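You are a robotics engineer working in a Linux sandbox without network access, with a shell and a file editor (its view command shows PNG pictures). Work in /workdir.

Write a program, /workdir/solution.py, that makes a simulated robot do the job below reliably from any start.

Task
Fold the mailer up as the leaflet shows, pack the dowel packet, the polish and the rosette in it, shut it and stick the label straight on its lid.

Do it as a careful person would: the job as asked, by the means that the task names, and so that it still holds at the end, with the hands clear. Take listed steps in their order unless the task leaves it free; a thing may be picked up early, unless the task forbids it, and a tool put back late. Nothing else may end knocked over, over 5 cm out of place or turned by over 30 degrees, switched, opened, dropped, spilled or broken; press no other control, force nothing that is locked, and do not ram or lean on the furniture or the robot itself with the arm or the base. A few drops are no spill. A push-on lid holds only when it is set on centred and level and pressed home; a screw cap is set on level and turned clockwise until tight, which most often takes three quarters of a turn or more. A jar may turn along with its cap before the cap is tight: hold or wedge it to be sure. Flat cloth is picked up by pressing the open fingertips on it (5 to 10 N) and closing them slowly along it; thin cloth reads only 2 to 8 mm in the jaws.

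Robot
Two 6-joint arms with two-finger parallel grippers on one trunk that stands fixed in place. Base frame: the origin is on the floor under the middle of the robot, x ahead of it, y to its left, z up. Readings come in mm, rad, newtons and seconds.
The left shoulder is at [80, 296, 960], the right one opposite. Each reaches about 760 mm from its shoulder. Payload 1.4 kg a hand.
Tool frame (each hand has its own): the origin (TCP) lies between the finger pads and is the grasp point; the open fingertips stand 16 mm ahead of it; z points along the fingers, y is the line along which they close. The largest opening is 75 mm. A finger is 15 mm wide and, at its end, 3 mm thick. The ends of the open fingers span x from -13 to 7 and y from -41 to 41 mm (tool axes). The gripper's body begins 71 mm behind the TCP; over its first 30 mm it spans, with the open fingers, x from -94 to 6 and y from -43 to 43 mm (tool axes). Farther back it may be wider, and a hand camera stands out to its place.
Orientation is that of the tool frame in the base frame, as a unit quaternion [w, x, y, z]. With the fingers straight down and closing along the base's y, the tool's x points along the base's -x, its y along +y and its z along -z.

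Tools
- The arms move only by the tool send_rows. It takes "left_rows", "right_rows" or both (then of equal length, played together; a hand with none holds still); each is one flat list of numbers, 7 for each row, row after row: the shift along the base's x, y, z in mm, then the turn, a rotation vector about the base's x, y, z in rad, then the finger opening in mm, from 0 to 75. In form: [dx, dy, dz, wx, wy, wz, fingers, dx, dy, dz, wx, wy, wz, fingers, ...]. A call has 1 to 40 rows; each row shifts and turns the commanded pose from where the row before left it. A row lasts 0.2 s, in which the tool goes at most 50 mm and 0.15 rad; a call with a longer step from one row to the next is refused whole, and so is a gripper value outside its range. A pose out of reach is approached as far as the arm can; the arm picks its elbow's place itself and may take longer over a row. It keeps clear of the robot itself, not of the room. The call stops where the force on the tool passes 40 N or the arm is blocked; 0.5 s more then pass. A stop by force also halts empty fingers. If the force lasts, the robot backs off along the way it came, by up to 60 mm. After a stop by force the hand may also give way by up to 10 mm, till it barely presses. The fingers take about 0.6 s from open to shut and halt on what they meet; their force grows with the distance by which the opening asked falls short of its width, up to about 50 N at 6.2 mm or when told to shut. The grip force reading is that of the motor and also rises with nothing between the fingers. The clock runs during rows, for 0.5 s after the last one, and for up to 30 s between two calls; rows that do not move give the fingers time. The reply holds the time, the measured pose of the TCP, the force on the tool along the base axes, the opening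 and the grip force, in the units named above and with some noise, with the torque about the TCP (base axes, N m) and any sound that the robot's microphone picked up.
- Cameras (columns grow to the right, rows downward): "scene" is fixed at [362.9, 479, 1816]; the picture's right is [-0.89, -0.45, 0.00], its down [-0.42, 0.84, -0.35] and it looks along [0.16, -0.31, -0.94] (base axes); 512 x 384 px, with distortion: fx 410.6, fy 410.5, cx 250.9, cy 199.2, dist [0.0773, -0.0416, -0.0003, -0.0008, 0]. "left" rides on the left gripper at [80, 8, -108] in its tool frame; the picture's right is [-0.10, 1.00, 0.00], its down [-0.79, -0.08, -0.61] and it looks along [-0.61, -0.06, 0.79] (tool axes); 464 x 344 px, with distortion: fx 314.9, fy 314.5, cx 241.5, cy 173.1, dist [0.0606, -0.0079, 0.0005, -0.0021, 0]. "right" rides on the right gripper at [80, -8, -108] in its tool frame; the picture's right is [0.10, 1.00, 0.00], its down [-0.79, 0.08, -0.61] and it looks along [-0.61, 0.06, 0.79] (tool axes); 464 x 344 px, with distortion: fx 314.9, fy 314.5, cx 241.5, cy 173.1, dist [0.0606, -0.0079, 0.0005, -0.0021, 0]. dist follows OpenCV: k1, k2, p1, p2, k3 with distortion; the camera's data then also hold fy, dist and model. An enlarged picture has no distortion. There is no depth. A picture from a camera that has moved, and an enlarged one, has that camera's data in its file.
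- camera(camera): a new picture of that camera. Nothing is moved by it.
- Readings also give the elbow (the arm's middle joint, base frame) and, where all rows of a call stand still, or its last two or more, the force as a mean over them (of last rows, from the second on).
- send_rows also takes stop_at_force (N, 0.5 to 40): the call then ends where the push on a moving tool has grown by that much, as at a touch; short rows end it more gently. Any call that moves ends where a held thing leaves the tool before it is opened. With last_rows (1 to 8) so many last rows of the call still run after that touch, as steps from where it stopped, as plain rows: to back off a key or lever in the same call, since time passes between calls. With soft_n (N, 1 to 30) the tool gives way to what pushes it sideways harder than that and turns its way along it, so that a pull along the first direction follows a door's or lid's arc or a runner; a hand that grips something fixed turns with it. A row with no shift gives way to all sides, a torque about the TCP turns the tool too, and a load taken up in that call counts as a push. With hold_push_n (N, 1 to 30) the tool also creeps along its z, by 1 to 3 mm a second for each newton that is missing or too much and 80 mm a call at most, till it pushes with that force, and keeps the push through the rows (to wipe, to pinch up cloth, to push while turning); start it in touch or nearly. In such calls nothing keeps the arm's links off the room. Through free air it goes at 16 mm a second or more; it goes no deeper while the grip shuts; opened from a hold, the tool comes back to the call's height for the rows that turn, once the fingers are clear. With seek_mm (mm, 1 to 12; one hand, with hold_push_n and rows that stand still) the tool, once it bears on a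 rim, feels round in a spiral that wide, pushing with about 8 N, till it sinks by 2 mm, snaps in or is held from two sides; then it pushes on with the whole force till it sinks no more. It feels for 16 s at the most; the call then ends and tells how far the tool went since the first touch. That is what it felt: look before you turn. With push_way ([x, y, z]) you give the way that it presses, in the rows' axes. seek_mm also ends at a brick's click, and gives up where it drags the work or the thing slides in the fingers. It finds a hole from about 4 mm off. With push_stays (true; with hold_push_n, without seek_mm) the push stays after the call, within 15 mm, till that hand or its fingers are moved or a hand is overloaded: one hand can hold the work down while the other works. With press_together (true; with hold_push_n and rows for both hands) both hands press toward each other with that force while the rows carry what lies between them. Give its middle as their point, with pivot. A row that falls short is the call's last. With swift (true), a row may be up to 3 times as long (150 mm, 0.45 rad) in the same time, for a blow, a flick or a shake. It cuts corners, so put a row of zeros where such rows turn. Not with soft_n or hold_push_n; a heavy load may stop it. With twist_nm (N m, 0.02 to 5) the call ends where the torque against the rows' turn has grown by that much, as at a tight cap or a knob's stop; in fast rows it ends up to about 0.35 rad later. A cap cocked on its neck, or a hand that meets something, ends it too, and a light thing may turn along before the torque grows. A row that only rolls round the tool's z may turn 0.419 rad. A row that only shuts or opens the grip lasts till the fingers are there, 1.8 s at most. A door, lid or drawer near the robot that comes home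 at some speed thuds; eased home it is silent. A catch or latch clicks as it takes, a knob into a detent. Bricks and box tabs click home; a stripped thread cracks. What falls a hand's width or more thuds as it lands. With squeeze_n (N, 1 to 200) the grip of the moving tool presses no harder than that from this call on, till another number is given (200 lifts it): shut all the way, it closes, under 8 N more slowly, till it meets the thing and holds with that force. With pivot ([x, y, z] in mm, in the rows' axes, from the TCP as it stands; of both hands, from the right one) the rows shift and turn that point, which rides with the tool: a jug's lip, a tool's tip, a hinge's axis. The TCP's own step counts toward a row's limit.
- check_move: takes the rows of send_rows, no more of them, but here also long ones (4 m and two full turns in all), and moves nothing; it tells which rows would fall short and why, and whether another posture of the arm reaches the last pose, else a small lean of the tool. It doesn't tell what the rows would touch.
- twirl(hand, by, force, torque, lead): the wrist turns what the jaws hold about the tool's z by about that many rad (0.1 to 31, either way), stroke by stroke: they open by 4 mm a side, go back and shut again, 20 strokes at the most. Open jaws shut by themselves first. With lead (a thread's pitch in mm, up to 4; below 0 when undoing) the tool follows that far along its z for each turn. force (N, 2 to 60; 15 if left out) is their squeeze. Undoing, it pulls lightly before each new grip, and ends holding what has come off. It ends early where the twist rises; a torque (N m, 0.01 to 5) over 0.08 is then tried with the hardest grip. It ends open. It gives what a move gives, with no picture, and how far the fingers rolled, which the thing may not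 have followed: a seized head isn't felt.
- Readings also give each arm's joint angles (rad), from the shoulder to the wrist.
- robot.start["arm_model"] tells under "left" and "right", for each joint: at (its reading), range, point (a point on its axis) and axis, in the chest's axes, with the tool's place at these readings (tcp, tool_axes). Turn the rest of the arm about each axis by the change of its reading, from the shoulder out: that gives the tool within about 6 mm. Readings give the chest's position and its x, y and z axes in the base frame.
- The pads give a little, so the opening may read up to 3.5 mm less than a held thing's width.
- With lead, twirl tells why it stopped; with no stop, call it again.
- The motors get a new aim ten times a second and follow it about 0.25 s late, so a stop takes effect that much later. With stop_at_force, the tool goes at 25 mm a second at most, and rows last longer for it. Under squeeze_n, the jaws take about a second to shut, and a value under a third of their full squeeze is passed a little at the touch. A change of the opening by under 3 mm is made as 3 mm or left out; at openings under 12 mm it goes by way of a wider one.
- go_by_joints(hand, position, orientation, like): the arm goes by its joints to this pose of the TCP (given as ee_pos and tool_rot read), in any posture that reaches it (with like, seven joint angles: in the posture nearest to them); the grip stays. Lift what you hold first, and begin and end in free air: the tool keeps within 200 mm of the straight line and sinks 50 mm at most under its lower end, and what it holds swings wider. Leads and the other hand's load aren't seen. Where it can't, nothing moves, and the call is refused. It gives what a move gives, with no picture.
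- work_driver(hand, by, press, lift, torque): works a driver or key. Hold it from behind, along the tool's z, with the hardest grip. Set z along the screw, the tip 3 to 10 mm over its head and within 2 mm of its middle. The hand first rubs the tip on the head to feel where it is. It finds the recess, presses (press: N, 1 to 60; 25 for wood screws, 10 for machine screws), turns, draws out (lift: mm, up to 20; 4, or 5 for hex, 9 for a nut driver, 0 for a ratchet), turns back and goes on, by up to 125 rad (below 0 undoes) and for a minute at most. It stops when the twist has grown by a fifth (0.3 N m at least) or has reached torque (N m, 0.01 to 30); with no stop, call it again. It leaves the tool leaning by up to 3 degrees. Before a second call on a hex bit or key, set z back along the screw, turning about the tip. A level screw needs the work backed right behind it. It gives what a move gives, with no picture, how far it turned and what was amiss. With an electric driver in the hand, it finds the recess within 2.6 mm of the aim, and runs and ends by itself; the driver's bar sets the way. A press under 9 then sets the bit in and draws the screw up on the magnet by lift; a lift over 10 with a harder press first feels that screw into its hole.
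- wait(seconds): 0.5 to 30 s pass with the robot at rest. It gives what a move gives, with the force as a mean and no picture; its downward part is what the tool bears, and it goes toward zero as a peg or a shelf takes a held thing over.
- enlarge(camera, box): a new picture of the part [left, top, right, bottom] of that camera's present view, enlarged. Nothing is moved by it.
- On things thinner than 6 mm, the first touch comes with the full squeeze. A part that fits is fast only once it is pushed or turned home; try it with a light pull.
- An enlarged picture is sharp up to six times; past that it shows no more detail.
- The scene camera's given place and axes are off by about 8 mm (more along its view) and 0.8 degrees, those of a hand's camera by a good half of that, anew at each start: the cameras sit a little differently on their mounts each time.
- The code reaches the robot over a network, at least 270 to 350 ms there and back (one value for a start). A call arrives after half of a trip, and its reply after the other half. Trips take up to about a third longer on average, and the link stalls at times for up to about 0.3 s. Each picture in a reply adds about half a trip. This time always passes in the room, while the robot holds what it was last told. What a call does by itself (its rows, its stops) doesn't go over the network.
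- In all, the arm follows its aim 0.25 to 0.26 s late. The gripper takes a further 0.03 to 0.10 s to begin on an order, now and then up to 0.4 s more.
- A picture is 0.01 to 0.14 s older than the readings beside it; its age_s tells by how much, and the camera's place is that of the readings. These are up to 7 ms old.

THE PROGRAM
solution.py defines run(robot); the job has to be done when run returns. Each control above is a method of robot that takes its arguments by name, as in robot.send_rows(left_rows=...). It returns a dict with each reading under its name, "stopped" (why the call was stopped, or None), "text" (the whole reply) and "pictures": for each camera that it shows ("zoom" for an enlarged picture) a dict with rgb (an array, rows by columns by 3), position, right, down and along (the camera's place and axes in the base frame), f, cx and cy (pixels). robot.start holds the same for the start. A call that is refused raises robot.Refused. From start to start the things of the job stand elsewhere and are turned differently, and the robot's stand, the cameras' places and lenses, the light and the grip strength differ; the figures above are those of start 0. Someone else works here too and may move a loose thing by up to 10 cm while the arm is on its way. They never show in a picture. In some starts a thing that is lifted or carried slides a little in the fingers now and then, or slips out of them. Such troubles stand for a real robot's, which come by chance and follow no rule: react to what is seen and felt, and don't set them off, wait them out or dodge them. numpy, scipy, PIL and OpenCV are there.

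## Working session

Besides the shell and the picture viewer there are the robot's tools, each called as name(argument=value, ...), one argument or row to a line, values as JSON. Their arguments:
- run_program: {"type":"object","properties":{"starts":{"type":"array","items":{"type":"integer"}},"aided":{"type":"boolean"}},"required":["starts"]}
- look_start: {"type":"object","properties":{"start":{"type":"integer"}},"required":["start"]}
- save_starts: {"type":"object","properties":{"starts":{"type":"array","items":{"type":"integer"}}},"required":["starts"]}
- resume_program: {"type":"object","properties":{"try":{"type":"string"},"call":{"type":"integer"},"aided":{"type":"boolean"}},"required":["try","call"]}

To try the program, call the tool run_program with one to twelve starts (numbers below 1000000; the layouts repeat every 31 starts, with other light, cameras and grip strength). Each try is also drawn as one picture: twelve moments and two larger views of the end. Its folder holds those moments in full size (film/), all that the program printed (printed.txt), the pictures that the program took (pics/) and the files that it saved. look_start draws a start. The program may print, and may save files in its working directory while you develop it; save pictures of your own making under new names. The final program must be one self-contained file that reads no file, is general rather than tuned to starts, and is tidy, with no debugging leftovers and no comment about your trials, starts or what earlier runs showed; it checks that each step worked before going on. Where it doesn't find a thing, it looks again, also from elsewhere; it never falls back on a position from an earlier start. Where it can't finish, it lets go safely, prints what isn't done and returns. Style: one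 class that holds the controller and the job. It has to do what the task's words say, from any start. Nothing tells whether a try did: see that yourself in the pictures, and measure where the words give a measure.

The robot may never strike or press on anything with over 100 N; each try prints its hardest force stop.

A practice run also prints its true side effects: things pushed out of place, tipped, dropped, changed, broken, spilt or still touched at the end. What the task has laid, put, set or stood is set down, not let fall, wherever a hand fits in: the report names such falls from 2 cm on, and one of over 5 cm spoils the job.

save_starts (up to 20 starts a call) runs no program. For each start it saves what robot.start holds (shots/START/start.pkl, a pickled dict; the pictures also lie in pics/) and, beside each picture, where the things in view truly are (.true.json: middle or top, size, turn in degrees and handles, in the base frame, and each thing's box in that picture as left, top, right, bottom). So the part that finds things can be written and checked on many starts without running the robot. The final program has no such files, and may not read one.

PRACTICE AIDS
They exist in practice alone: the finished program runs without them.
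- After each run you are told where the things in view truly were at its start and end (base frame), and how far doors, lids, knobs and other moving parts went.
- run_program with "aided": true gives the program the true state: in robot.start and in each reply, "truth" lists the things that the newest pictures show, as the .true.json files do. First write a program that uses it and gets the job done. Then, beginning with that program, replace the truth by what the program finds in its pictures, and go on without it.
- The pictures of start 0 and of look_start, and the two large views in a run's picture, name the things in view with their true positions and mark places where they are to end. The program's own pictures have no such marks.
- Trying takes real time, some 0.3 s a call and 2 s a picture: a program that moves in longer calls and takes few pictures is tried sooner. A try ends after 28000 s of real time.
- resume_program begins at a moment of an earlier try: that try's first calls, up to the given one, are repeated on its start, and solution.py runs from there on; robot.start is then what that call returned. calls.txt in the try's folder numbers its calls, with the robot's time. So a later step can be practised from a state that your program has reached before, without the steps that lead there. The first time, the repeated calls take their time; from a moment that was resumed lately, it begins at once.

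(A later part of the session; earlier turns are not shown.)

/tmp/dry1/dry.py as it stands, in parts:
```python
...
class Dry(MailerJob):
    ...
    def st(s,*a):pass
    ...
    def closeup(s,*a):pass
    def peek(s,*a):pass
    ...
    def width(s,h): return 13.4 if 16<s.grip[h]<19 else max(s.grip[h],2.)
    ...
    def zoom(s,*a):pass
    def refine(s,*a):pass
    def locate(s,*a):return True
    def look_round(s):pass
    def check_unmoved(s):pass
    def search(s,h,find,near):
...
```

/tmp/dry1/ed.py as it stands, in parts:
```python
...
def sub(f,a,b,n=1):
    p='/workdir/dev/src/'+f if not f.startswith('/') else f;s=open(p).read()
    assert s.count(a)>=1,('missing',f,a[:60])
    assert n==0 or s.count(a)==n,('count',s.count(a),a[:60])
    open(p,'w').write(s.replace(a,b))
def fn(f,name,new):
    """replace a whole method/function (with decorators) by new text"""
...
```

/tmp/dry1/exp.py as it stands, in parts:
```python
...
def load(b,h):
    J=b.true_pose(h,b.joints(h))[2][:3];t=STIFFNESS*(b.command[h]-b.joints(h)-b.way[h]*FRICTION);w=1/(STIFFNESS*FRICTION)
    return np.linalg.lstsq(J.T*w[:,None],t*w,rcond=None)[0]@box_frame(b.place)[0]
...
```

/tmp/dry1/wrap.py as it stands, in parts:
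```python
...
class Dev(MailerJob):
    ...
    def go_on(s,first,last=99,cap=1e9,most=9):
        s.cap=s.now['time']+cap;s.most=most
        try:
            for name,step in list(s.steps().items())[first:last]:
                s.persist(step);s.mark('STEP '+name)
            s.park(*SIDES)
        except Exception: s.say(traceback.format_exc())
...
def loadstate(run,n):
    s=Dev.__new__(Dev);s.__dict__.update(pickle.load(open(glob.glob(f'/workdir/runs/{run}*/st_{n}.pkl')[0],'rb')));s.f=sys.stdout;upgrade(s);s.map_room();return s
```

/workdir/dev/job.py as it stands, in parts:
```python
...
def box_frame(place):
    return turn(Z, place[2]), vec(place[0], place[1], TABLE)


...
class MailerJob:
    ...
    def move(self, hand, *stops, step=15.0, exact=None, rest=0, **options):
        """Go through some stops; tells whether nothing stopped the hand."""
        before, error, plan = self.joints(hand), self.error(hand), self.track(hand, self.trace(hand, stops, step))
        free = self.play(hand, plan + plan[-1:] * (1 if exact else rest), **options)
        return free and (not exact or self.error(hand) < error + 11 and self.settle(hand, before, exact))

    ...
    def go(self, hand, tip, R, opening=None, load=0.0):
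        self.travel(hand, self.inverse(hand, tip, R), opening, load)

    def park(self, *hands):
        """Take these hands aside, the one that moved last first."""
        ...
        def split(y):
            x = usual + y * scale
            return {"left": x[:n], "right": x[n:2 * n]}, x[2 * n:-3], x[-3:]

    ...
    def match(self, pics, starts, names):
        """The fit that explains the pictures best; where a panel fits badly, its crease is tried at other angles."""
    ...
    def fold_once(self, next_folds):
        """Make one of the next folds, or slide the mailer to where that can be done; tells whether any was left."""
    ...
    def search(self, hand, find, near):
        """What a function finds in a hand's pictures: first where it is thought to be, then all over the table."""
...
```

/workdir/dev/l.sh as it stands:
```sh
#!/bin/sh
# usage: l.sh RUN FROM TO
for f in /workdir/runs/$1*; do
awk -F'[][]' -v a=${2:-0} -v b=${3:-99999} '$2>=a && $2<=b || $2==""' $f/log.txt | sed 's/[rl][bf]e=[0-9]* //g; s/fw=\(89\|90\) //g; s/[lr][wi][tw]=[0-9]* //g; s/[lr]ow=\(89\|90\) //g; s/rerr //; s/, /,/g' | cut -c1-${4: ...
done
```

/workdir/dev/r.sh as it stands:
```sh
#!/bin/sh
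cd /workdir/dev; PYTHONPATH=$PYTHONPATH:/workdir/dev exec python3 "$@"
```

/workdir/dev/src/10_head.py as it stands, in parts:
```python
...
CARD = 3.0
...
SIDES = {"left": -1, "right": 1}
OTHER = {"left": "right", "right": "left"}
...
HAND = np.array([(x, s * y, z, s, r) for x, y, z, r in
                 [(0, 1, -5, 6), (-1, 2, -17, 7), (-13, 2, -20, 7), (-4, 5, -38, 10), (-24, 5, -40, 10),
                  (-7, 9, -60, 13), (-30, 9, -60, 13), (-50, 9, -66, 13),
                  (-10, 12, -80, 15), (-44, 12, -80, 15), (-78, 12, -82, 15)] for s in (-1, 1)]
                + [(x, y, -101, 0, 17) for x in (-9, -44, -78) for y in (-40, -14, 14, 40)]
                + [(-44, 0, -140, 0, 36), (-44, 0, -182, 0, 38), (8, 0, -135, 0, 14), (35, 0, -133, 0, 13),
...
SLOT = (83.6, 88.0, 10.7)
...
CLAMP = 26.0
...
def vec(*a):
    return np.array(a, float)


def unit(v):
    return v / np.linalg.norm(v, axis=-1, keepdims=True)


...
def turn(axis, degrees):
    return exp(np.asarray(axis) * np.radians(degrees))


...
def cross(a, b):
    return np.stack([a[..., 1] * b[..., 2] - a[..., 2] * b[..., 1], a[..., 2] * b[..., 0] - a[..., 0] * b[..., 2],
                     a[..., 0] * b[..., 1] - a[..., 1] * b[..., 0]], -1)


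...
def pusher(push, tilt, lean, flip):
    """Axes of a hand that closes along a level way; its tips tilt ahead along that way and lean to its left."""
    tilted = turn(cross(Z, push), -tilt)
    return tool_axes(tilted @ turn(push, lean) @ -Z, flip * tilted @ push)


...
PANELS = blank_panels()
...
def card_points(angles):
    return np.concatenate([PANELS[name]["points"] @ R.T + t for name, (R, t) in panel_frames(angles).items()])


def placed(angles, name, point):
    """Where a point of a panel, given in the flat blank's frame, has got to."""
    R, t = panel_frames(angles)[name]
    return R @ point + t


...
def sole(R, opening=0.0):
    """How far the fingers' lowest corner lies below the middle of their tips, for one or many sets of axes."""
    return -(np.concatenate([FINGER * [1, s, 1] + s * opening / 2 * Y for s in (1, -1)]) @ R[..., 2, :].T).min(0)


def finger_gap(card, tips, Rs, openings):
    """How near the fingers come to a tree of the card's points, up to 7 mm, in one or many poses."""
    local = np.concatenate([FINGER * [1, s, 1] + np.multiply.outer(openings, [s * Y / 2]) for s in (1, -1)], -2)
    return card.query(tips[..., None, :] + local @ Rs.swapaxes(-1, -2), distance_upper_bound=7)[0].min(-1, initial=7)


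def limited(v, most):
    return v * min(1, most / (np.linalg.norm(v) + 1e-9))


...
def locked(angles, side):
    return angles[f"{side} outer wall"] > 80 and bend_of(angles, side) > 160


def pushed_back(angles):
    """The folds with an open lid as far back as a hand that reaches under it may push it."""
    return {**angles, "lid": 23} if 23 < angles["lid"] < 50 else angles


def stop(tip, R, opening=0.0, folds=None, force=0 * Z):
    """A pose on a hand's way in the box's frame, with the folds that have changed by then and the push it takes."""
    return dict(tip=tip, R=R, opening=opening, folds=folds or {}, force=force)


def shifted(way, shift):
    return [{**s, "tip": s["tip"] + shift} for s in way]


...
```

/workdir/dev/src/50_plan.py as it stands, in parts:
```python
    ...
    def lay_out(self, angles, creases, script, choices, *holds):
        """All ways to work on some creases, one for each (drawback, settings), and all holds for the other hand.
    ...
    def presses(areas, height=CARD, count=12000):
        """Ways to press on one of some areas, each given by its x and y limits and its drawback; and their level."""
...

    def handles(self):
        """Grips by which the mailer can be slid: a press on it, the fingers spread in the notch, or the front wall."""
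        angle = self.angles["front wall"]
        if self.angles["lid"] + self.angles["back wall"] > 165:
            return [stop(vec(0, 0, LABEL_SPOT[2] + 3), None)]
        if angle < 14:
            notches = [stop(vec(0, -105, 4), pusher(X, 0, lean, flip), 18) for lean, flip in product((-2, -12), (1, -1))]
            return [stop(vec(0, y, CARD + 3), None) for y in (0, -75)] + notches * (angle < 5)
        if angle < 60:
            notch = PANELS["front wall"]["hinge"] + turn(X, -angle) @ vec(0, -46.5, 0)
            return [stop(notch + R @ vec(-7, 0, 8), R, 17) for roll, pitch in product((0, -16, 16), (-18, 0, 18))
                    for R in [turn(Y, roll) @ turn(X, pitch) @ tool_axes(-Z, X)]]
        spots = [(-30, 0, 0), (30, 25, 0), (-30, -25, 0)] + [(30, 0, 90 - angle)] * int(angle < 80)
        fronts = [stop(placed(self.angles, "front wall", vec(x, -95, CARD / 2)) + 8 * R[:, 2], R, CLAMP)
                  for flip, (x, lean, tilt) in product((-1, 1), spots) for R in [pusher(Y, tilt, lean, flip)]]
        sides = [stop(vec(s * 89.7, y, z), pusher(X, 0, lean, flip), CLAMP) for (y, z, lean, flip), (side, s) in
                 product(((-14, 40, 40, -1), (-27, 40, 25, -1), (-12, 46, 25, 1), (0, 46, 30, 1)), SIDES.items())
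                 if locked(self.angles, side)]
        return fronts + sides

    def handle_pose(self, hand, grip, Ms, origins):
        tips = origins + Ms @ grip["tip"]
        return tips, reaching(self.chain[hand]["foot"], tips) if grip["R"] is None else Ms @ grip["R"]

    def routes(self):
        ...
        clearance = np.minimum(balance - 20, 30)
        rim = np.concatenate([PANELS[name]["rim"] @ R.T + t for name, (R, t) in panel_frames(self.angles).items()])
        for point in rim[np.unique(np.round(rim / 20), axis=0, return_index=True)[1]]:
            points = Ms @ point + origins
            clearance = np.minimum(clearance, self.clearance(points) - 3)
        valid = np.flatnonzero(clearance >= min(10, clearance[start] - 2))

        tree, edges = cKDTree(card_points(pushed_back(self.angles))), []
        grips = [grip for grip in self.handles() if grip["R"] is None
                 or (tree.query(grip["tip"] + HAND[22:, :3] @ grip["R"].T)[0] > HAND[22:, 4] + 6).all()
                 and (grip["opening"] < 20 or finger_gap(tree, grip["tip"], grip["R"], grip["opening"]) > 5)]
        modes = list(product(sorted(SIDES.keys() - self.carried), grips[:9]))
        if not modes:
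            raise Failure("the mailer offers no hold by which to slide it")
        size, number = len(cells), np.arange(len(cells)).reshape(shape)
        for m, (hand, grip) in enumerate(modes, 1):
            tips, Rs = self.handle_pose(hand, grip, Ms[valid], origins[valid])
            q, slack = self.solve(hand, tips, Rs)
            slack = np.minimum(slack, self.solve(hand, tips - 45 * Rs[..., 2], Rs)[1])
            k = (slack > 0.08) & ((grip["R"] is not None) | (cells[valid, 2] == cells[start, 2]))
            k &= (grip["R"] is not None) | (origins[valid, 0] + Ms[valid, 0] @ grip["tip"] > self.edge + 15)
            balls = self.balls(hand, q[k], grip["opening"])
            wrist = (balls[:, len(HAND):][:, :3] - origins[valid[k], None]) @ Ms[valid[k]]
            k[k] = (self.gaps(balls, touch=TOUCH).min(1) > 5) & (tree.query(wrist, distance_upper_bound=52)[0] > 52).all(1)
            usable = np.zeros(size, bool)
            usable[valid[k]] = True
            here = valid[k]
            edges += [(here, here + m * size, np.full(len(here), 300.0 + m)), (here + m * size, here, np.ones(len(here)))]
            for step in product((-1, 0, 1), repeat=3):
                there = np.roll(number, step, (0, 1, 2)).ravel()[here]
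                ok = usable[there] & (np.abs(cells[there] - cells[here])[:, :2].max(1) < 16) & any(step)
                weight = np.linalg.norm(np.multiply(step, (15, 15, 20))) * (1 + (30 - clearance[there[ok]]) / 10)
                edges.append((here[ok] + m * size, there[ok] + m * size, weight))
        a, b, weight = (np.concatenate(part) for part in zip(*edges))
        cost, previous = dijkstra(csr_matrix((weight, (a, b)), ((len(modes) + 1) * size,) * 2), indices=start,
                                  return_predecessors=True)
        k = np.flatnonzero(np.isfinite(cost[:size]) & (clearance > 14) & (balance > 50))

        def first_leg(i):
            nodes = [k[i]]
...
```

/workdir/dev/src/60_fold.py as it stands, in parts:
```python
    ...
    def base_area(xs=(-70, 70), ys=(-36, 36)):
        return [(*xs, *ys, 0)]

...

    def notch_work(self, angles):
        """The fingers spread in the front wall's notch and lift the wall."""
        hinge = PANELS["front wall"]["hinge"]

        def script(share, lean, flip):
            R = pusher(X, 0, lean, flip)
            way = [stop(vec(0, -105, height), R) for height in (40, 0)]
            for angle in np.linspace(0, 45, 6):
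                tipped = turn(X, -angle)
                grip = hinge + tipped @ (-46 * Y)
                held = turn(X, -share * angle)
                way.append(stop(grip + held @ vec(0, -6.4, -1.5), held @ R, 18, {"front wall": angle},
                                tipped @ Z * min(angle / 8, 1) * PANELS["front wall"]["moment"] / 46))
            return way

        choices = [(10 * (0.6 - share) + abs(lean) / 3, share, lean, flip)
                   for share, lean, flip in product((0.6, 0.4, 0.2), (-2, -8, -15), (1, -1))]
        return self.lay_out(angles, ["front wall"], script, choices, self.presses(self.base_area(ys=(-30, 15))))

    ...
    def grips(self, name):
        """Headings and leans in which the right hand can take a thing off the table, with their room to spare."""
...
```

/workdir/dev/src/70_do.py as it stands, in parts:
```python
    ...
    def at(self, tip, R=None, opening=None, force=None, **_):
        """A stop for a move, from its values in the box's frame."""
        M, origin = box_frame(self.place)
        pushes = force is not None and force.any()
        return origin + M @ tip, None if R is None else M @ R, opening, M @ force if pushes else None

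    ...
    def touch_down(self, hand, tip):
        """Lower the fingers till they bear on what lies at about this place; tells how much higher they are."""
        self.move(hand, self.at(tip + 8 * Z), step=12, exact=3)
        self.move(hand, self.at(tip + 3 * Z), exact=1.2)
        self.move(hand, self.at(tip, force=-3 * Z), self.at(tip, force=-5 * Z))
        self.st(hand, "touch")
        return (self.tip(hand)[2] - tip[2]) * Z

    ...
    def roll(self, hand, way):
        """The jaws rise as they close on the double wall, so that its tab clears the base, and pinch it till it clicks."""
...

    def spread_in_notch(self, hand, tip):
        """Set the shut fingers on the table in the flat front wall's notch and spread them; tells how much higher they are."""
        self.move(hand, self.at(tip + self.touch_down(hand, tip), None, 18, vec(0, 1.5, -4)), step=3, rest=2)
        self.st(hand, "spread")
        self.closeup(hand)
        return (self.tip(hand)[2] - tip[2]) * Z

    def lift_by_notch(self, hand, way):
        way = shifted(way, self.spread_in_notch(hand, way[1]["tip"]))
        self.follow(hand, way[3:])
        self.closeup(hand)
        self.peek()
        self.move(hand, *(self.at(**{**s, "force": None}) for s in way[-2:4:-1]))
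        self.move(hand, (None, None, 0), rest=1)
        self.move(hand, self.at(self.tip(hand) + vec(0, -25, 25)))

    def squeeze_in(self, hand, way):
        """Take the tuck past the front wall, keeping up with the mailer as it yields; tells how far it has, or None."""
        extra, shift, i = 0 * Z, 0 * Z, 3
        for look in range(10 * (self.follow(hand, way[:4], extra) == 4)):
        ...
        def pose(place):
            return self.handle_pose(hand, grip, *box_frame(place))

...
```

View /workdir/pics/a.png

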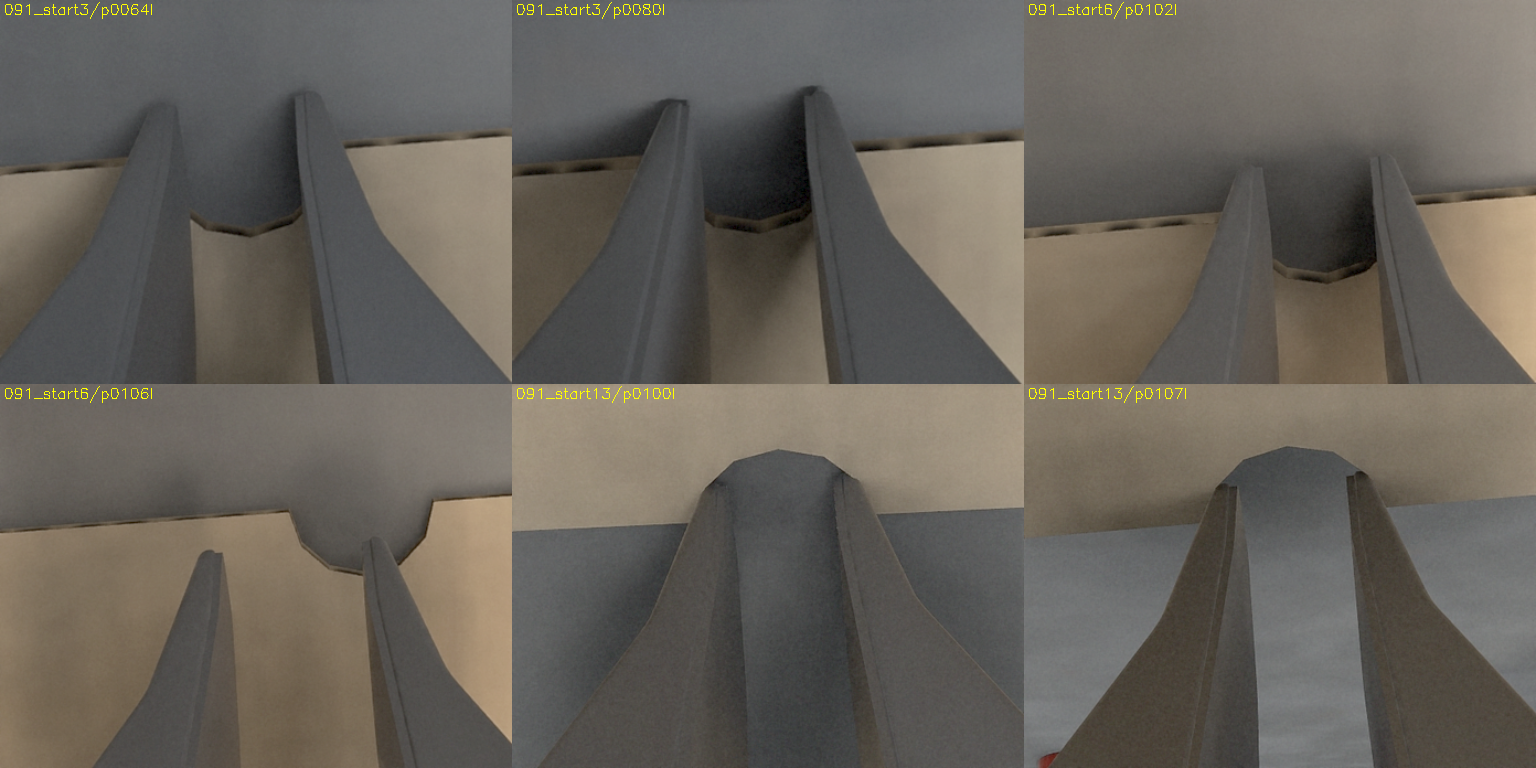

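```bash
cd /workdir/dev; cat > /tmp/a.py <<'E'
from off import *
import re
for d in sorted(glob.glob('/workdir/runs/0[3-9]*')):
    if not os.path.exists(d+'/log.txt'): continue
    L=open(d+'/log.txt').read().split('\n')
    for i,l in enumerate(L):
        m=re.match(r'\[(\d+)\] spread (\w) tipM (\[.*?\]).* g ([\d.]+)',l)
        if not m: continue
        f=f'{d}/p{int(m[1])+1:04d}{m[2]}.pic'
        if not os.path.exists(f): continue
        p=pickle.load(open(f,'rb'));h='left' if m[2]=='l' else 'right'
        if 'poses' not in p: continue
        M,o=box_frame(p['place']);R=M.T@p['poses'][h][1]
        gs=[]
        for k in L[i+1:]:
            if 'seen' in k or 'peek' in k or 'MARK' in k: break
            g=re.search(r' g ([\d.]+)$',k)
            if g: gs.append(g[1])
        print(d[14:],m[1],h[0],'x_tool.y',R[1,0].round(2),'z',R[:2,2].round(2),m[3],m[4],'slide' if any('taken' in k for k in L[i+1:i+3]) else 'LIFT',' '.join(gs))
E
./r.sh /tmp/a.py
```

```text
033_start20 69 l x_tool.y -1.0 z [-0.01 -0.06] [-2.2, -107.9, 0.3] 14.9 LIFT 14.9 15.2 15.5 15.5
033_start20 90 l x_tool.y -1.0 z [-0.   -0.05] [-0.9, -104.6, 0.1] 13.9 LIFT 13.9 13.9 13.9 14.3
033_start20 108 l x_tool.y -1.0 z [ 0.01 -0.06] [0.8, -102.9, 0.1] 13.3 LIFT 13.3 13.6 13.6 13.6
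047_start20 332 l x_tool.y -0.99 z [-0.01 -0.13] [-0.3, -100.0, 0.5] 13.0 LIFT 13.3 13.3 13.3 13.6 13.9 17.7 17.7
091_start0 64 l x_tool.y -1.0 z [-0.01 -0.04] [-2.8, -105.1, -2.4] 13.1 slide 13.1 13.1 13.3 13.3 13.3 13.3
091_start1 61 l x_tool.y -0.98 z [ 0.04 -0.2 ] [7.5, -102.2, -0.2] 13.1 slide 14.5 14.5 14.7 14.7 15.0 15.2
091_start1 86 l x_tool.y 0.97 z [-0.01 -0.25] [-3.9, -102.7, 0.3] 12.9 LIFT 13.1 13.1 13.3 13.3 13.6 13.6
091_start11 63 l x_tool.y -0.98 z [ 0.  -0.2] [-0.4, -102.4, -0.5] 14.2 slide 14.9 15.2 18.2
091_start11 83 r x_tool.y -1.0 z [ 0.04 -0.03] [9.7, -103.8, -1.8] 13.9 slide 13.9 14.2 14.9 18.5
091_start11 102 l x_tool.y 0.98 z [-0.03 -0.2 ] [-7.9, -99.3, 0.3] 14.2 slide 14.5 14.5 14.5
091_start11 128 l x_tool.y 0.99 z [-0.01 -0.13] [-1.0, -101.6, -0.7] 14.2 LIFT 14.2 14.2 14.5 18.2 18.2 18.2 18.2
091_start11 163 l x_tool.y 0.99 z [-0.   -0.14] [-2.4, -106.1, 1.3] 12.2 LIFT 12.2 12.2 12.2 12.2 12.9 12.9
091_start13 64 l x_tool.y -1.0 z [-0.02 -0.03] [-7.3, -101.3, -1.5] 13.7 slide 13.7 13.7 13.7 13.7
091_start13 80 l x_tool.y 0.98 z [-0.04 -0.2 ] [-8.9, -100.0, -1.3] 13.9 slide 14.1 14.1 14.1
091_start13 99 l x_tool.y 0.99 z [-0.02 -0.13] [-2.4, -101.1, -1.6] 13.4 LIFT 13.4 13.4 13.4 13.4 13.7 13.7
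091_start14 117 l x_tool.y -1.0 z [ 0.02 -0.03] [6.2, -103.4, -0.7] 13.8 slide 13.8 13.8 18.2
091_start14 136 l x_tool.y -1.0 z [-0.03 -0.03] [-9.3, -102.5, -1.5] 14.0 slide 14.0 18.4
091_start14 151 l x_tool.y -1.0 z [-0.04 -0.03] [-11.1, -103.1, -1.1] 14.0 slide 14.5 18.2
091_start14 169 l x_tool.y -1.0 z [-0.03 -0.03] [-10.5, -100.6, -1.1] 14.3 slide 14.3 17.7
091_start14 186 l x_tool.y 1.0 z [-0.04 -0.03] [-9.9, -103.4, 0.1] 14.5 slide 14.5 17.5
091_start14 201 l x_tool.y 1.0 z [-0.04 -0.03] [-11.6, -103.2, -0.3] 14.3 slide 14.3 17.5
091_start14 217 l x_tool.y 1.0 z [-0.04 -0.03] [-11.0, -104.2, 0.6] 14.5 slide 14.5 17.5
091_start14 232 l x_tool.y 1.0 z [-0.04 -0.04] [-11.8, -104.6, -0.1] 15.0 slide 15.0 17.2 17.5
091_start14 251 l x_tool.y 1.0 z [-0.03 -0.04] [-8.5, -102.7, -0.1] 14.5 slide 14.7 17.7
091_start14 266 l x_tool.y 1.0 z [-0.03 -0.03] [-10.2, -101.5, 0.9] 14.5 slide 14.7 17.5
091_start14 284 l x_tool.y 1.0 z [-0.03 -0.03] [-7.7, -105.6, 1.1] 15.2 slide 15.2 17.7
091_start14 302 l x_tool.y 1.0 z [-0.03 -0.04] [-8.2, -101.4, -0.2] 14.0 slide 14.0 18.2
091_start14 318 l x_tool.y 1.0 z [-0.03 -0.03] [-7.3, -101.1, 0.2] 14.5 slide 14.5 18.4
091_start14 334 l x_tool.y 0.98 z [-0.03 -0.2 ] [-8.7, -100.7, -0.5] 14.3 slide 14.5 17.5
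091_start14 349 l x_tool.y 1.0 z [-0.03 -0.03] [-8.9, -100.9, 0.7] 14.3 slide 14.3 18.4
091_start14 365 l x_tool.y 1.0 z [-0.03 -0.04] [-6.9, -102.5, 0.3] 14.7 slide 14.7 17.5
091_start14 382 l x_tool.y 1.0 z [-0.03 -0.04] [-9.1, -103.2, 0.5] 15.0 slide 15.2 18.4
091_start14 403 l x_tool.y 1.0 z [-0.03 -0.03] [-9.0, -105.0, -1.1] 14.3 slide 14.3 14.5 15.4
091_start14 423 l x_tool.y 0.98 z [-0.02 -0.2 ] [-5.2, -99.4, -0.3] 13.8 slide 13.8 13.8
091_start2 70 l x_tool.y 0.99 z [-0.01 -0.13] [1.1, -101.8, -1.9] 13.3 LIFT 13.3 13.3 13.3 13.3 13.3 13.3
091_start3 63 l x_tool.y -0.98 z [-0.  -0.2] [1.3, -102.9, -0.2] 14.0 slide 14.8 15.6 18.0
091_start3 79 l x_tool.y -1.0 z [-0.01 -0.03] [-4.3, -104.2, -1.4] 13.6 slide 13.6 18.0
091_start3 94 l x_tool.y -0.98 z [ 0.  -0.2] [-0.1, -101.0, -0.9] 14.0 slide 14.8 18.4
091_start3 109 l x_tool.y -0.98 z [-0.02 -0.2 ] [-2.7, -102.9, -1.4] 14.0 slide 14.0 16.0 18.0
091_start3 129 l x_tool.y -1.0 z [-0.04 -0.03] [-10.2, -103.6, -0.0] 14.0 slide 14.0 17.6
091_start3 146 l x_tool.y -0.98 z [-0.03 -0.2 ] [-6.6, -103.1, -0.2] 14.4 slide 14.4 14.8 18.0
091_start3 169 l x_tool.y 1.0 z [-0.03 -0.03] [-7.1, -101.0, -0.9] 14.0 slide 14.0 14.0 14.0
091_start3 188 l x_tool.y 0.98 z [-0.03 -0.2 ] [-6.1, -100.5, -0.7] 14.4 slide 14.4 14.4
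091_start3 205 l x_tool.y 0.98 z [-0.03 -0.2 ] [-7.4, -99.6, -0.7] 14.0 slide 14.4 14.4
091_start6 62 l x_tool.y -0.98 z [-0.03 -0.2 ] [-5.0, -102.6, -0.7] 14.2 slide 14.8 15.2 17.9
091_start6 80 l x_tool.y -0.98 z [-0.03 -0.2 ] [-8.3, -100.8, -1.1] 14.3 slide 14.8 15.4 15.7
091_start6 101 l x_tool.y -0.99 z [-0.   -0.14] [-0.1, -100.5, -0.8] 14.0 LIFT 14.8 17.9 17.9
091_start6 134 l x_tool.y -0.96 z [-0.01 -0.27] [-1.2, -102.2, 1.0] 14.5 LIFT 18.1 18.1 18.1 18.1 18.1 18.1
091_start9 64 l x_tool.y -1.0 z [-0.01 -0.03] [-3.3, -103.7, -1.0] 13.2 slide 13.2 13.2 13.2
091_start9 78 l x_tool.y 1.0 z [ 0.04 -0.03] [10.0, -105.4, -0.6] 14.2 slide 14.2 14.2 14.2 14.2
```

```bash
cd /workdir/dev; grep -n "reaching\|handle_pose\|spread_in_notch\|touch_down" src/*.py dry.py | cut -c1-120; cat > /tmp/e.py <<'E'
from ed import *
fn('50_plan.py','handles','''    def handles(self):
        """Grips by which the mailer can be slid: a wall between the jaws, a finger in a slot or, once it is shut, a push."""
        angles, front = self.angles, self.angles["front wall"]
        if angles["lid"] + angles["back wall"] > 165:
            return [stop(22 * Z - push * (100.2, 58.6, 0), pusher(cross(push, Z), tilt, lean, flip), 60, force=push)
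                    for push, (tilt, lean, flip) in
                    product((X, -X, Y, -Y), ((0, 0, 1), (25, 0, 1), (-25, 0, 1), (0, 40, 1), (0, 40, -1)))]
        spots = [(-30, 0, 0), (30, 25, 0), (-30, -25, 0)] * int(front > 60) + [(30, 0, 90 - front)] * int(35 < front < 80)
        fronts = [stop(placed(angles, "front wall", vec(x, -95, CARD / 2)) + 8 * R[:, 2], R, CLAMP)
                  for flip, (x, lean, tilt) in product((-1, 1), spots) for R in [pusher(Y, tilt, lean, flip)]]
        sides = [stop(vec(s * 89.7, y, z), pusher(X, 0, lean, flip), CLAMP) for (y, z, lean, flip), (side, s) in
                 product(((-14, 40, 40, -1), (-27, 40, 25, -1), (-12, 46, 25, 1), (0, 46, 30, 1)), SIDES.items())
                 if locked(angles, side)]
        slots = [stop((s * np.mean(SLOT[:2]) * X + flip * 31 * R[:, 1]) * [1, 1, 0] + sole(R, 60) * Z, R, 60, force=-Z)
                 for (way, tilt), flip, (side, s) in product(((-1, 9), (-1, 22), (1, 20)), (-1, 1), SIDES.items())
                 for R in [pusher(way * s * X, tilt, 0, flip)] if not locked(angles, side)]
        card = card_points(pushed_back(angles))
        raised = cKDTree(np.r_[card[card[:, 2] > 2 * CARD], [1e3 * Z]])
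        return [grip for grip in fronts + sides + slots
                if (raised.query(grip["tip"] + HAND[22:, :3] @ grip["R"].T)[0] > HAND[22:, 4] + 6).all()
                and finger_gap(raised, grip["tip"], grip["R"], grip["opening"]) > 5][:14]
''')
fn('50_plan.py','handle_pose','')
sub('50_plan.py','''        grips = [grip for grip in self.handles() if grip["R"] is None
                 or (tree.query(grip["tip"] + HAND[22:, :3] @ grip["R"].T)[0] > HAND[22:, 4] + 6).all()
                 and (grip["opening"] < 20 or finger_gap(tree, grip["tip"], grip["R"], grip["opening"]) > 5)]
        modes = list(product(sorted(SIDES.keys() - self.carried), grips[:9]))
''','''        modes = list(product(sorted(SIDES.keys() - self.carried), self.handles()))
''',1)
sub('50_plan.py','''            tips, Rs = self.handle_pose(hand, grip, Ms[valid], origins[valid])
''','''            tips, Rs, push = origins[valid] + Ms[valid] @ grip["tip"], Ms[valid] @ grip["R"], Ms[start] @ grip["force"]
''',1)
sub('50_plan.py','''            k = (slack > 0.08) & ((grip["R"] is not None) | (cells[valid, 2] == cells[start, 2]))
            k &= (grip["R"] is not None) | (origins[valid, 0] + Ms[valid, 0] @ grip["tip"] > self.edge + 15)
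''','''            k = (slack > 0.08) & ((push[2] == 0) | (tips[:, 0] > self.edge + 50))
''',1)
sub('50_plan.py','''np.full(len(here), 300.0 + m))''','''np.full(len(here), 300.0 + m - 200 * push[2]))''',1)
sub('50_plan.py','''                there = np.roll(number, step, (0, 1, 2)).ravel()[here]
                ok = usable[there] & (np.abs(cells[there] - cells[here])[:, :2].max(1) < 16) & any(step)
''','''                if not any(step) or push[:2].any() and (step[2] or unit(vec(*step)) @ -push < 0.92):
                    continue
                there = np.roll(number, step, (0, 1, 2)).ravel()[here]
                ok = usable[there] & (np.abs(cells[there] - cells[here])[:, :2].max(1) < 16)
''',1)
fn('70_do.py','slide','''    def find_slot(self, hand, tip):
        """Set a finger down beside a slot and rub across that till it drops in; tells how much higher it then is, or None."""
        level = self.touch_down(hand, tip + vec(-6, 0, CARD)) + CARD * Z
        for x, y in ((6, 0), (-6, 3), (6, -3), (-8, -5), (8, 5)):
            marks = [vec(-x, y, 0), vec(x, y, 0)]
            self.move(hand, *(self.at(tip + level + mark, force=vec(x / 12, 0, -2.5)) for mark in marks), step=2, rest=1)
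            self.st(hand, "rubbed")
            if (height := self.tip(hand)[2] - tip[2]) < level[2] - 1.7:
                return height * Z
        return None

    def slide(self, hand, grip, path):
        """Take the mailer by a handle and slide it through a row of places."""
        tip, R, push = grip["tip"], grip["R"], grip["force"]
        clamped, behind = not push.any(), -14 * push * [1, 1, 0]
        self.park(OTHER[hand])
        self.go(hand, *self.at(tip + behind - 45 * R[:, 2], R, grip["opening"])[:3])
        self.refine(hand)
        if push[2]:
            level = self.find_slot(hand, tip)
            held, tip = level is not None, tip + (0 if level is None else level)
            self.closeup(hand)
        else:
            held = self.move(hand, self.at(tip + behind), step=12, exact=1.2)
        if held and clamped:
            self.move(hand, (None, None, 0), rest=2)
        path = uniform_filter1d(np.r_[[self.place], path[1:], path[-1:]], 3, axis=0, mode="nearest")
        for first in range(1, len(path), 4):
            if not held or self.width(hand) < 0.8 or push[2] and self.tip(hand)[2] > tip[2] + 2.2:
                break
            stops = []
            for place in path[first:first + 4]:
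                before, self.place = self.at(tip)[0], place
                there, axes = self.at(tip, R)[:2]
                stops.append((there, axes, None, limited(there - before, 0.7) - 1.4 * Z if push[2] else None))
            self.move(hand, *stops, step=10)
            self.st(hand, "slid")
        if held:
            self.place = self.place + (self.pose(hand)[0] - self.at(tip)[0]) * [1, 1, 0]
        tip = self.tip(hand)
        self.move(hand, self.at(tip + behind, None, grip["opening"]), rest=1)
        self.move(hand, self.at(tip + behind - 35 * R[:, 2]))
''')
fn('70_do.py','spread_in_notch','')
fn('70_do.py','lift_by_notch','''    def lift_by_notch(self, hand, way):
        """The notch is round, so the spread fingers keep pushing into it."""
        way = shifted(way, self.touch_down(hand, way[1]["tip"]))
        self.move(hand, self.at(way[2]["tip"], None, way[2]["opening"], way[2]["force"] - 2 * Z), step=3, rest=1)
        self.st(hand, "spread")
        self.move(hand, *(self.at(**s) for s in way[3:]), step=6, rest=1)
        self.st(hand, "lifted")
        self.peek()
        self.move(hand, *(self.at(**{**s, "force": None}) for s in way[-2:4:-1]))
        self.move(hand, (None, None, 0), rest=1)
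        self.move(hand, self.at(self.tip(hand) + vec(0, -25, 25)))
''')
fn('60_fold.py','notch_work','''    def notch_work(self, angles):
        """The fingers spread in the front wall's notch, with their straight edges ahead, and lift the wall."""
        hinge = PANELS["front wall"]["hinge"]

        def script(share, lean):
            R = pusher(X, 0, lean, 1)
            way = [stop(vec(0, -104, height), R) for height in (40, 0)]
            for angle in np.linspace(0, 45, 6):
                tipped = turn(X, -angle)
                grip = hinge + tipped @ (-46 * Y)
                held = turn(X, -share * angle)
                way.append(stop(grip + held @ vec(0, -6.4, -1.5), held @ R, 19, {"front wall": angle},
                                tipped @ vec(0, 3, min(angle / 8, 1) * PANELS["front wall"]["moment"] / 46)))
            return way

        choices = [(10 * (0.6 - share) + abs(lean + 8) / 4, share, lean) for share, lean in product((0.6, 0.4, 0.2), (-4, -8, -15))]
        return self.lay_out(angles, ["front wall"], script, choices, self.presses(self.base_area(ys=(-30, 15))))
''')
E
cat ed.py; ./r.sh /tmp/e.py; python3 - <<'E'
import re
p='/workdir/dev/src/10_head.py';s=open(p).read()
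s=re.sub(r'def reaching\(.*?\n\n\n','',s,flags=re.S);open(p,'w').write(s)
E
sh build.sh; cat > /tmp/a.py <<'E'
from off import *
print(pusher(X,0,-8,1).round(2))
for push in (X,Y):
  print(pusher(cross(push,Z),0,40,1).round(2),pusher(cross(push,Z),0,0,1).round(2))
E
./r.sh /tmp/a.py
```

```text
src/10_head.py:183:def reaching(foot, tips):
src/50_plan.py:157:    def handle_pose(self, hand, grip, Ms, origins):
src/50_plan.py:159:        return tips, reaching(self.chain[hand]["foot"], tips) if grip["R"] is None else Ms @ grip["R"
src/50_plan.py:189:            tips, Rs = self.handle_pose(hand, grip, Ms[valid], origins[valid])
src/70_do.py:14:    def touch_down(self, hand, tip):
src/70_do.py:132:        way = shifted(way, self.touch_down(hand, way[1]["tip"]))
src/70_do.py:140:    def spread_in_notch(self, hand, tip):
src/70_do.py:142:        self.move(hand, self.at(tip + self.touch_down(hand, tip), None, 18, vec(0, 1.5, -4)), step=3, r
src/70_do.py:148:        way = shifted(way, self.spread_in_notch(hand, way[1]["tip"]))
src/70_do.py:296:            return self.handle_pose(hand, grip, *box_frame(place))
src/70_do.py:306:            grip = {**grip, "tip": grip["tip"] + self.spread_in_notch(hand, grip["tip"] * [1, 1, 0])}
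import re
def sub(f,a,b,n=1):
    p='/workdir/dev/src/'+f if not f.startswith('/') else f;s=open(p).read()
    assert s.count(a)>=1,('missing',f,a[:60])
    assert n==0 or s.count(a)==n,('count',s.count(a),a[:60])
    open(p,'w').write(s.replace(a,b))
def fn(f,name,new):
    """replace a whole method/function (with decorators) by new text"""
    p='/workdir/dev/src/'+f;s=open(p).read()
    m=re.search(r'^( *)(@staticmethod\n *)?def '+name+r'\(',s,re.M);assert m,name
    ind=m.group(1);rest=s[m.end():]
    e=re.search(r'\n+(?='+(ind+r'(def |@|# -)' if ind else r'\S')+')',rest)
    end=m.end()+(e.start() if e else len(rest.rstrip('\n')))
    if not new.strip(): s=s[:m.start()].rstrip('\n')+s[end:]
    else: s=s[:m.start()]+new.strip('\n')+s[end:]
    open(p,'w').write(s)
def add(f,new):
    p='/workdir/dev/src/'+f;s=open(p).read() if __import__('os').path.exists(p) else ''
    open(p,'w').write(s.rstrip('\n')+('\n\n' if s else '\n')+new.strip('\n')+'\n')
[[ 0.    1.    0.  ]
 [ 0.99  0.   -0.14]
 [-0.14  0.   -0.99]]
[[ 0.77  0.    0.64]
 [ 0.   -1.    0.  ]
 [ 0.64  0.   -0.77]] [[ 1.  0.  0.]
 [ 0. -1.  0.]
 [ 0.  0. -1.]]
[[-0.    1.    0.  ]
 [ 0.77  0.    0.64]
 [ 0.64  0.   -0.77]] [[-0.  1.  0.]
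 [ 1.  0.  0.]
 [ 0.  0. -1.]]
```

```bash
cd /workdir/dev; python3 - <<'E'
p='/workdir/dev/dry.py';s=open(p).read()
s=s.replace("    def refine(s,*a):pass\n","    def refine(s,*a):pass\n    def find_slot(s,h,tip):\n        s.move(h,s.at(tip));return 0*Z\n")
open(p,'w').write(s)
E
cat > /tmp/a.py <<'E'
from dry import *
b=Dry(loadstate('091_start3',56),quiet=False)
t=time.time();b.fold_once(b.next_folds);print(b.place,time.time()-t)
b.fold_once(b.next_folds);print(b.place,time.time()-t)
E
./r.sh /tmp/a.py | cut -c1-200; cat bgdry.sh
```

```text
    fold lift the front wall None
    best 310.2 6 40
    target [426.6, 216.8, 4.7] ('left', 18, array([426.60213597, 216.76954712,   4.66489468]))
[426.60221973 216.7714363    4.66489468] 22.99539804458618
    fold lift the front wall -0.2
    plan left (0.0, 0.6, -8) -0.2 [-12.0, -25.9, 5.3] [0.8, 0.1, -0.5] [-0.5, 0.1, -0.8] 0.0 15.4
[426.60221973 216.7714363    4.66489468] 24.826151132583618
#!/bin/sh
# background dry run on a copy
rm -rf /tmp/dry1; mkdir /tmp/dry1; cp /workdir/dev/*.py /tmp/dry1; cd /tmp/dry1
OMP_NUM_THREADS=1 OPENBLAS_NUM_THREADS=1 nohup nice -n 15 python3 dry.py "$@" > /tmp/dry1/out.txt 2>&1 &
```

```bash
cd /workdir/dev; sh bgdry.sh 4 7 12 19 23 27 28 0 1 2 3 5 6 8 9 10 11 13 14 15 29 30; cat > /workdir/solution.py <<'E'
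import os
os.environ['OMP_NUM_THREADS']=os.environ['OPENBLAS_NUM_THREADS']='1'
import sys; sys.path.insert(0,'/workdir/dev')
from wrap import *
def run(robot):
    cv2.setNumThreads(1)
    b=Dev(robot,('091_start3',56));b.tries.clear();b.now=robot.start
    b.stop_before=('raise the front wall',)
    b.go_on(1,2,cap=330,most=3)
E
```

```text
(no output)
```

resume_program(
  try="091_start3",
  call=56,
  aided=true,
)

```text
start 3: the program ran to its end; ended at 477 s after 91 calls; force stops 0; side effects: sp mailer left side is still touched; picture: runs/093_start3/film.png
truly, at the start (base frame, mm): mailer middle [510.0, 268.0, 741.0], turned -115.0 degrees; dowel packet middle [416.0, -77.0, 750.0], turned 24.0 degrees; mailer inside top [514.0, 266.0, 743.0], turned -115.0 degrees; polish middle [312.0, -64.0, 749.0], turned 60.0 degrees; rosette middle [365.0, -210.0, 749.0], turned 78.0 degrees; label middle [520.0, 20.0, 815.0], turned -115.0 degrees; mailer right front ear middle [393.0, 199.0, 741.0], turned to -0.0 degrees (shut 90.0, open 0.0); mailer right wall top middle [446.0, 132.0, 741.0], turned to -0.0 degrees (shut 90.0, open 0.0); mailer right outer wall middle [459.0, 159.0, 741.0], turned to -0.0 degrees (shut 90.0, open 0.0); mailer right inner wall middle [434.0, 106.0, 741.0], turned to 0.0 degrees (shut 90.0, open 0.0); mailer front wall middle [440.0, 301.0, 741.0], turned to 0.0 degrees (shut 90.0, open 0.0); mailer right back ear middle [531.0, 134.0, 741.0], turned to 0.0 degrees (shut 90.0, open 0.0); mailer back wall middle [581.0, 235.0, 741.0], turned to -0.0 degrees (shut 90.0, open 0.0); mailer left front ear middle [489.0, 402.0, 741.0], turned to -0.0 degrees (shut 90.0, open 0.0); label feeder middle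 [559.0, 2.0, 777.0], turned -115.0 degrees; mailer right lid wing middle [607.0, 110.0, 741.0], turned to 0.0 degrees (shut 90.0, open 0.0)
truly, at the end (base frame, mm): mailer middle [434.0, 231.0, 741.0], turned -2.0 degrees; dowel packet middle [416.0, -77.0, 750.0], turned 24.0 degrees; mailer inside top [434.0, 235.0, 743.0], turned -2.0 degrees; polish middle [312.0, -64.0, 749.0], turned 60.0 degrees; rosette middle [365.0, -210.0, 749.0], turned 78.0 degrees; label middle [520.0, 20.0, 815.0], turned -115.0 degrees; mailer left outer wall middle [314.0, 235.0, 741.0], turned to -0.0 degrees (shut 90.0, open 0.0); mailer left wall top middle [284.0, 236.0, 741.0], turned to 0.0 degrees (shut 90.0, open 0.0); mailer left back ear middle [324.0, 311.0, 742.0], turned to 0.0 degrees (shut 90.0, open 0.0); mailer left front ear middle [319.0, 158.0, 742.0], turned to 0.0 degrees (shut 90.0, open 0.0); mailer back wall middle [437.0, 309.0, 741.0], turned to -0.0 degrees (shut 90.0, open 0.0); mailer front wall middle [431.0, 153.0, 742.0], turned to 0.0 degrees (shut 90.0, open 0.0); mailer left inner wall middle [255.0, 237.0, 742.0], turned to 0.0 degrees (shut 90.0, open 0.0); mailer left lid wing middle [338.0, 389.0, 742.0], turned to 0.3 degrees (shut 90.0, open 0.0); mailer lid middle [439.0, 385.0, 741.0], turned to 0.0 degrees (shut 90.0, open 0.0); mailer right outer wall middle [554.0, 226.0, 742.0], turned to 0.1 degrees (shut 90.0, open 0.0)
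truly, parts that move: mailer right front ear turns from 90 (shut) to 0 (open) degrees: -0 at the start, -0 to -0 on the way, -0 at the end; mailer right wall top turns from 90 (shut) to 0 (open) degrees: -0 at the start, -0 to -0 on the way, -0 at the end; mailer right outer wall turns from 90 (shut) to 0 (open) degrees: -0 at the start, -0 to 0.1 on the way, 0.1 at the end; mailer right inner wall turns from 90 (shut) to 0 (open) degrees: 0 at the start, 0 to 0 on the way, -0 at the end; mailer front wall turns from 90 (shut) to 0 (open) degrees: 0 at the start, 0 to 0 on the way, 0 at the end; mailer right back ear turns from 90 (shut) to 0 (open) degrees: 0 at the start, 0 to 0 on the way, 0 at the end; mailer back wall turns from 90 (shut) to 0 (open) degrees: -0 at the start, -0 to -0 on the way, -0 at the end; mailer left front ear turns from 90 (shut) to 0 (open) degrees: -0 at the start, -0 to -0 on the way, 0 at the end
```

```bash
cd /workdir/dev; ./l.sh 093 | grep -v -E "match|^ |Trace" | cut -c1-170
```

```text
[56] fold lift the front wall None
[57] best 310.2 6 40
[57] target [426.6,216.8,4.7] ('left',18,array([426.60213597,216.76954712,  4.66489468]))
[59] refine left [-0.3,0.1,-0.4] 77.4 85
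[67] touch l tipM [52.3,1.1,7.3] err [3.1,1.1,-0.7] 0.6 F [0.1,-0.3,8.4] g 59.6
[68] rubbed l tipM [64.9,1.8,5.3] err [3.7,1.8,-2.0] 1.2 F [-0.6,2.4,-0.3] g 60.0
[70] slid l tipM [57.0,0.7,3.8] err [1.8,0.7,-1.5] 0.5 F [0.7,3.5,0.4] g 60.0
[71] slid l tipM [56.8,0.9,4.0] err [1.6,0.9,-1.3] 0.7 F [-2.8,-2.3,1.1] g 60.0
[72] slid l tipM [58.7,-1.9,4.6] err [3.5,-1.9,-0.7] 0.6 F [-2.4,-1.5,2.2] g 60.0
[73] slid l tipM [58.6,-2.1,4.5] err [3.4,-2.1,-0.7] 0.5 F [1.6,0.7,1.0] g 60.0
[74] slid l tipM [58.5,-1.9,4.2] err [3.3,-2.0,-1.0] 0.6 F [3.2,0.6,0.0] g 60.0
[80] seen [433.0,227.8,-2.0]  | true lw=0 (([426.0,237.0,743.0],-2.0),([426.0,233.0,742.0],-2.0)) 0.8
[80] MARK relocated t 228.2
[80] fold lift the front wall None
[82] best 305.2 6 40
[82] target [448.0,212.8,5.5] ('left',2,array([447.96369633,212.76521121,  5.53873524]))
[84] refine left [0.6,-0.2,0.1] 59.0 68
[88] touch l tipM [-67.9,3.6,5.2] err [-6.8,3.6,-2.7] 1.7 F [0.0,-0.5,6.3] g 60.0
[89] rubbed l tipM [-66.2,4.1,3.7] err [-17.0,4.1,-1.5] 4.0 F [-3.3,0.3,7.4] g 60.0
[90] rubbed l tipM [-67.8,1.2,4.5] err [-6.6,-1.8,-0.8] 1.5 F [1.4,0.3,3.4] g 60.0
[91] rubbed l tipM [-67.1,-0.5,3.8] err [-17.9,2.5,-1.4] 3.9 F [-4.6,0.9,7.4] g 60.0
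[92] rubbed l tipM [-66.1,0.6,4.9] err [-3.0,5.6,-0.3] 1.1 F [1.8,0.4,4.4] g 60.0
[93] rubbed l tipM [-64.6,0.6,3.6] err [-17.4,-4.4,-1.7] 3.6 F [-4.8,-0.2,6.6] g 60.0
[100] seen [435.7,225.9,-2.1]  | true lw=0 (([429.0,236.0,743.0],-2.0),([429.0,232.0,742.0],-2.0)) 0.7
[100] MARK relocated t 312.4
[100] fold lift the front wall None
[102] best 302.1 6 86
[102] target [465.7,255.9,12.9] ('left',3,array([465.70533878,255.85151473, 12.92898987]))
[104] refine left [0.4,-0.2,0.2] 58.2 67
[110] touch l tipM [-67.6,4.5,5.4] err [-6.4,4.5,-2.6] 1.6 F [0.3,0.3,7.6] g 59.6
[111] rubbed l tipM [-66.6,1.6,3.8] err [-17.3,1.6,-1.6] 3.8 F [-3.5,1.3,7.6] g 60.0
[112] rubbed l tipM [-67.0,4.5,4.8] err [-5.8,1.5,-0.5] 1.3 F [0.2,-0.2,3.5] g 60.0
[113] rubbed l tipM [-66.7,0.4,4.1] err [-17.5,3.4,-1.3] 3.6 F [-4.5,2.4,8.4] g 60.0
[114] rubbed l tipM [-65.9,1.0,5.1] err [-2.8,6.0,-0.3] 1.2 F [1.9,0.6,3.8] g 60.0
[115] rubbed l tipM [-64.3,0.9,4.1] err [-17.1,-4.1,-1.3] 3.4 F [-3.8,-0.9,5.1] g 60.0
[122] seen [439.0,223.9,-2.1]  | true lw=0 (([432.0,234.0,743.0],-2.0),([432.0,230.0,742.0],-2.0)) 0.7
[122] target [465.7,255.9,12.9] ('left',3,array([468.95838342,253.94468845, 12.90794605]))
[124] refine left [0.8,-0.1,0.9] 59.7 71
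[127] touch l tipM [-65.3,1.2,6.3] err [-4.1,1.2,-1.7] 1.0 F [-0.3,-0.3,7.0] g 59.6
[128] rubbed l tipM [-62.8,1.5,5.5] err [-13.6,1.5,-0.8] 2.4 F [-2.6,1.4,7.7] g 60.0
[129] rubbed l tipM [-63.6,2.7,5.5] err [-2.4,-0.3,-0.7] 0.9 F [1.9,-1.1,3.0] g 60.0
[130] rubbed l tipM [-63.0,-1.0,5.3] err [-13.8,2.0,-1.0] 2.9 F [-3.1,0.5,5.9] g 60.0
[131] rubbed l tipM [-64.1,0.8,6.2] err [-0.9,5.8,-0.1] 1.1 F [2.6,0.8,3.2] g 60.0
[132] rubbed l tipM [-61.9,2.7,4.9] err [-14.7,-2.3,-1.4] 3.2 F [-4.0,-0.6,6.7] g 60.0
[139] seen [439.9,224.6,-2.2]  | true lw=0 (([433.0,234.0,743.0],-2.0),([433.0,230.0,741.0],-2.0)) 1.3
[139] target [465.7,255.9,12.9] ('left',3,array([469.8767345 ,254.58583541, 12.79200303]))
[141] refine left [0.6,-0.1,1.0] 54.9 65
[145] touch l tipM [-67.4,3.0,6.3] err [-6.2,3.0,-1.6] 1.2 F [-0.4,0.1,8.3] g 60.0
[146] rubbed l tipM [-65.1,1.4,5.1] err [-15.9,1.4,-1.2] 3.4 F [-3.6,-0.0,6.5] g 60.0
[147] rubbed l tipM [-65.6,3.4,5.4] err [-4.5,0.4,-0.9] 1.2 F [0.6,-1.1,4.5] g 60.0
TimeoutError: cap
```

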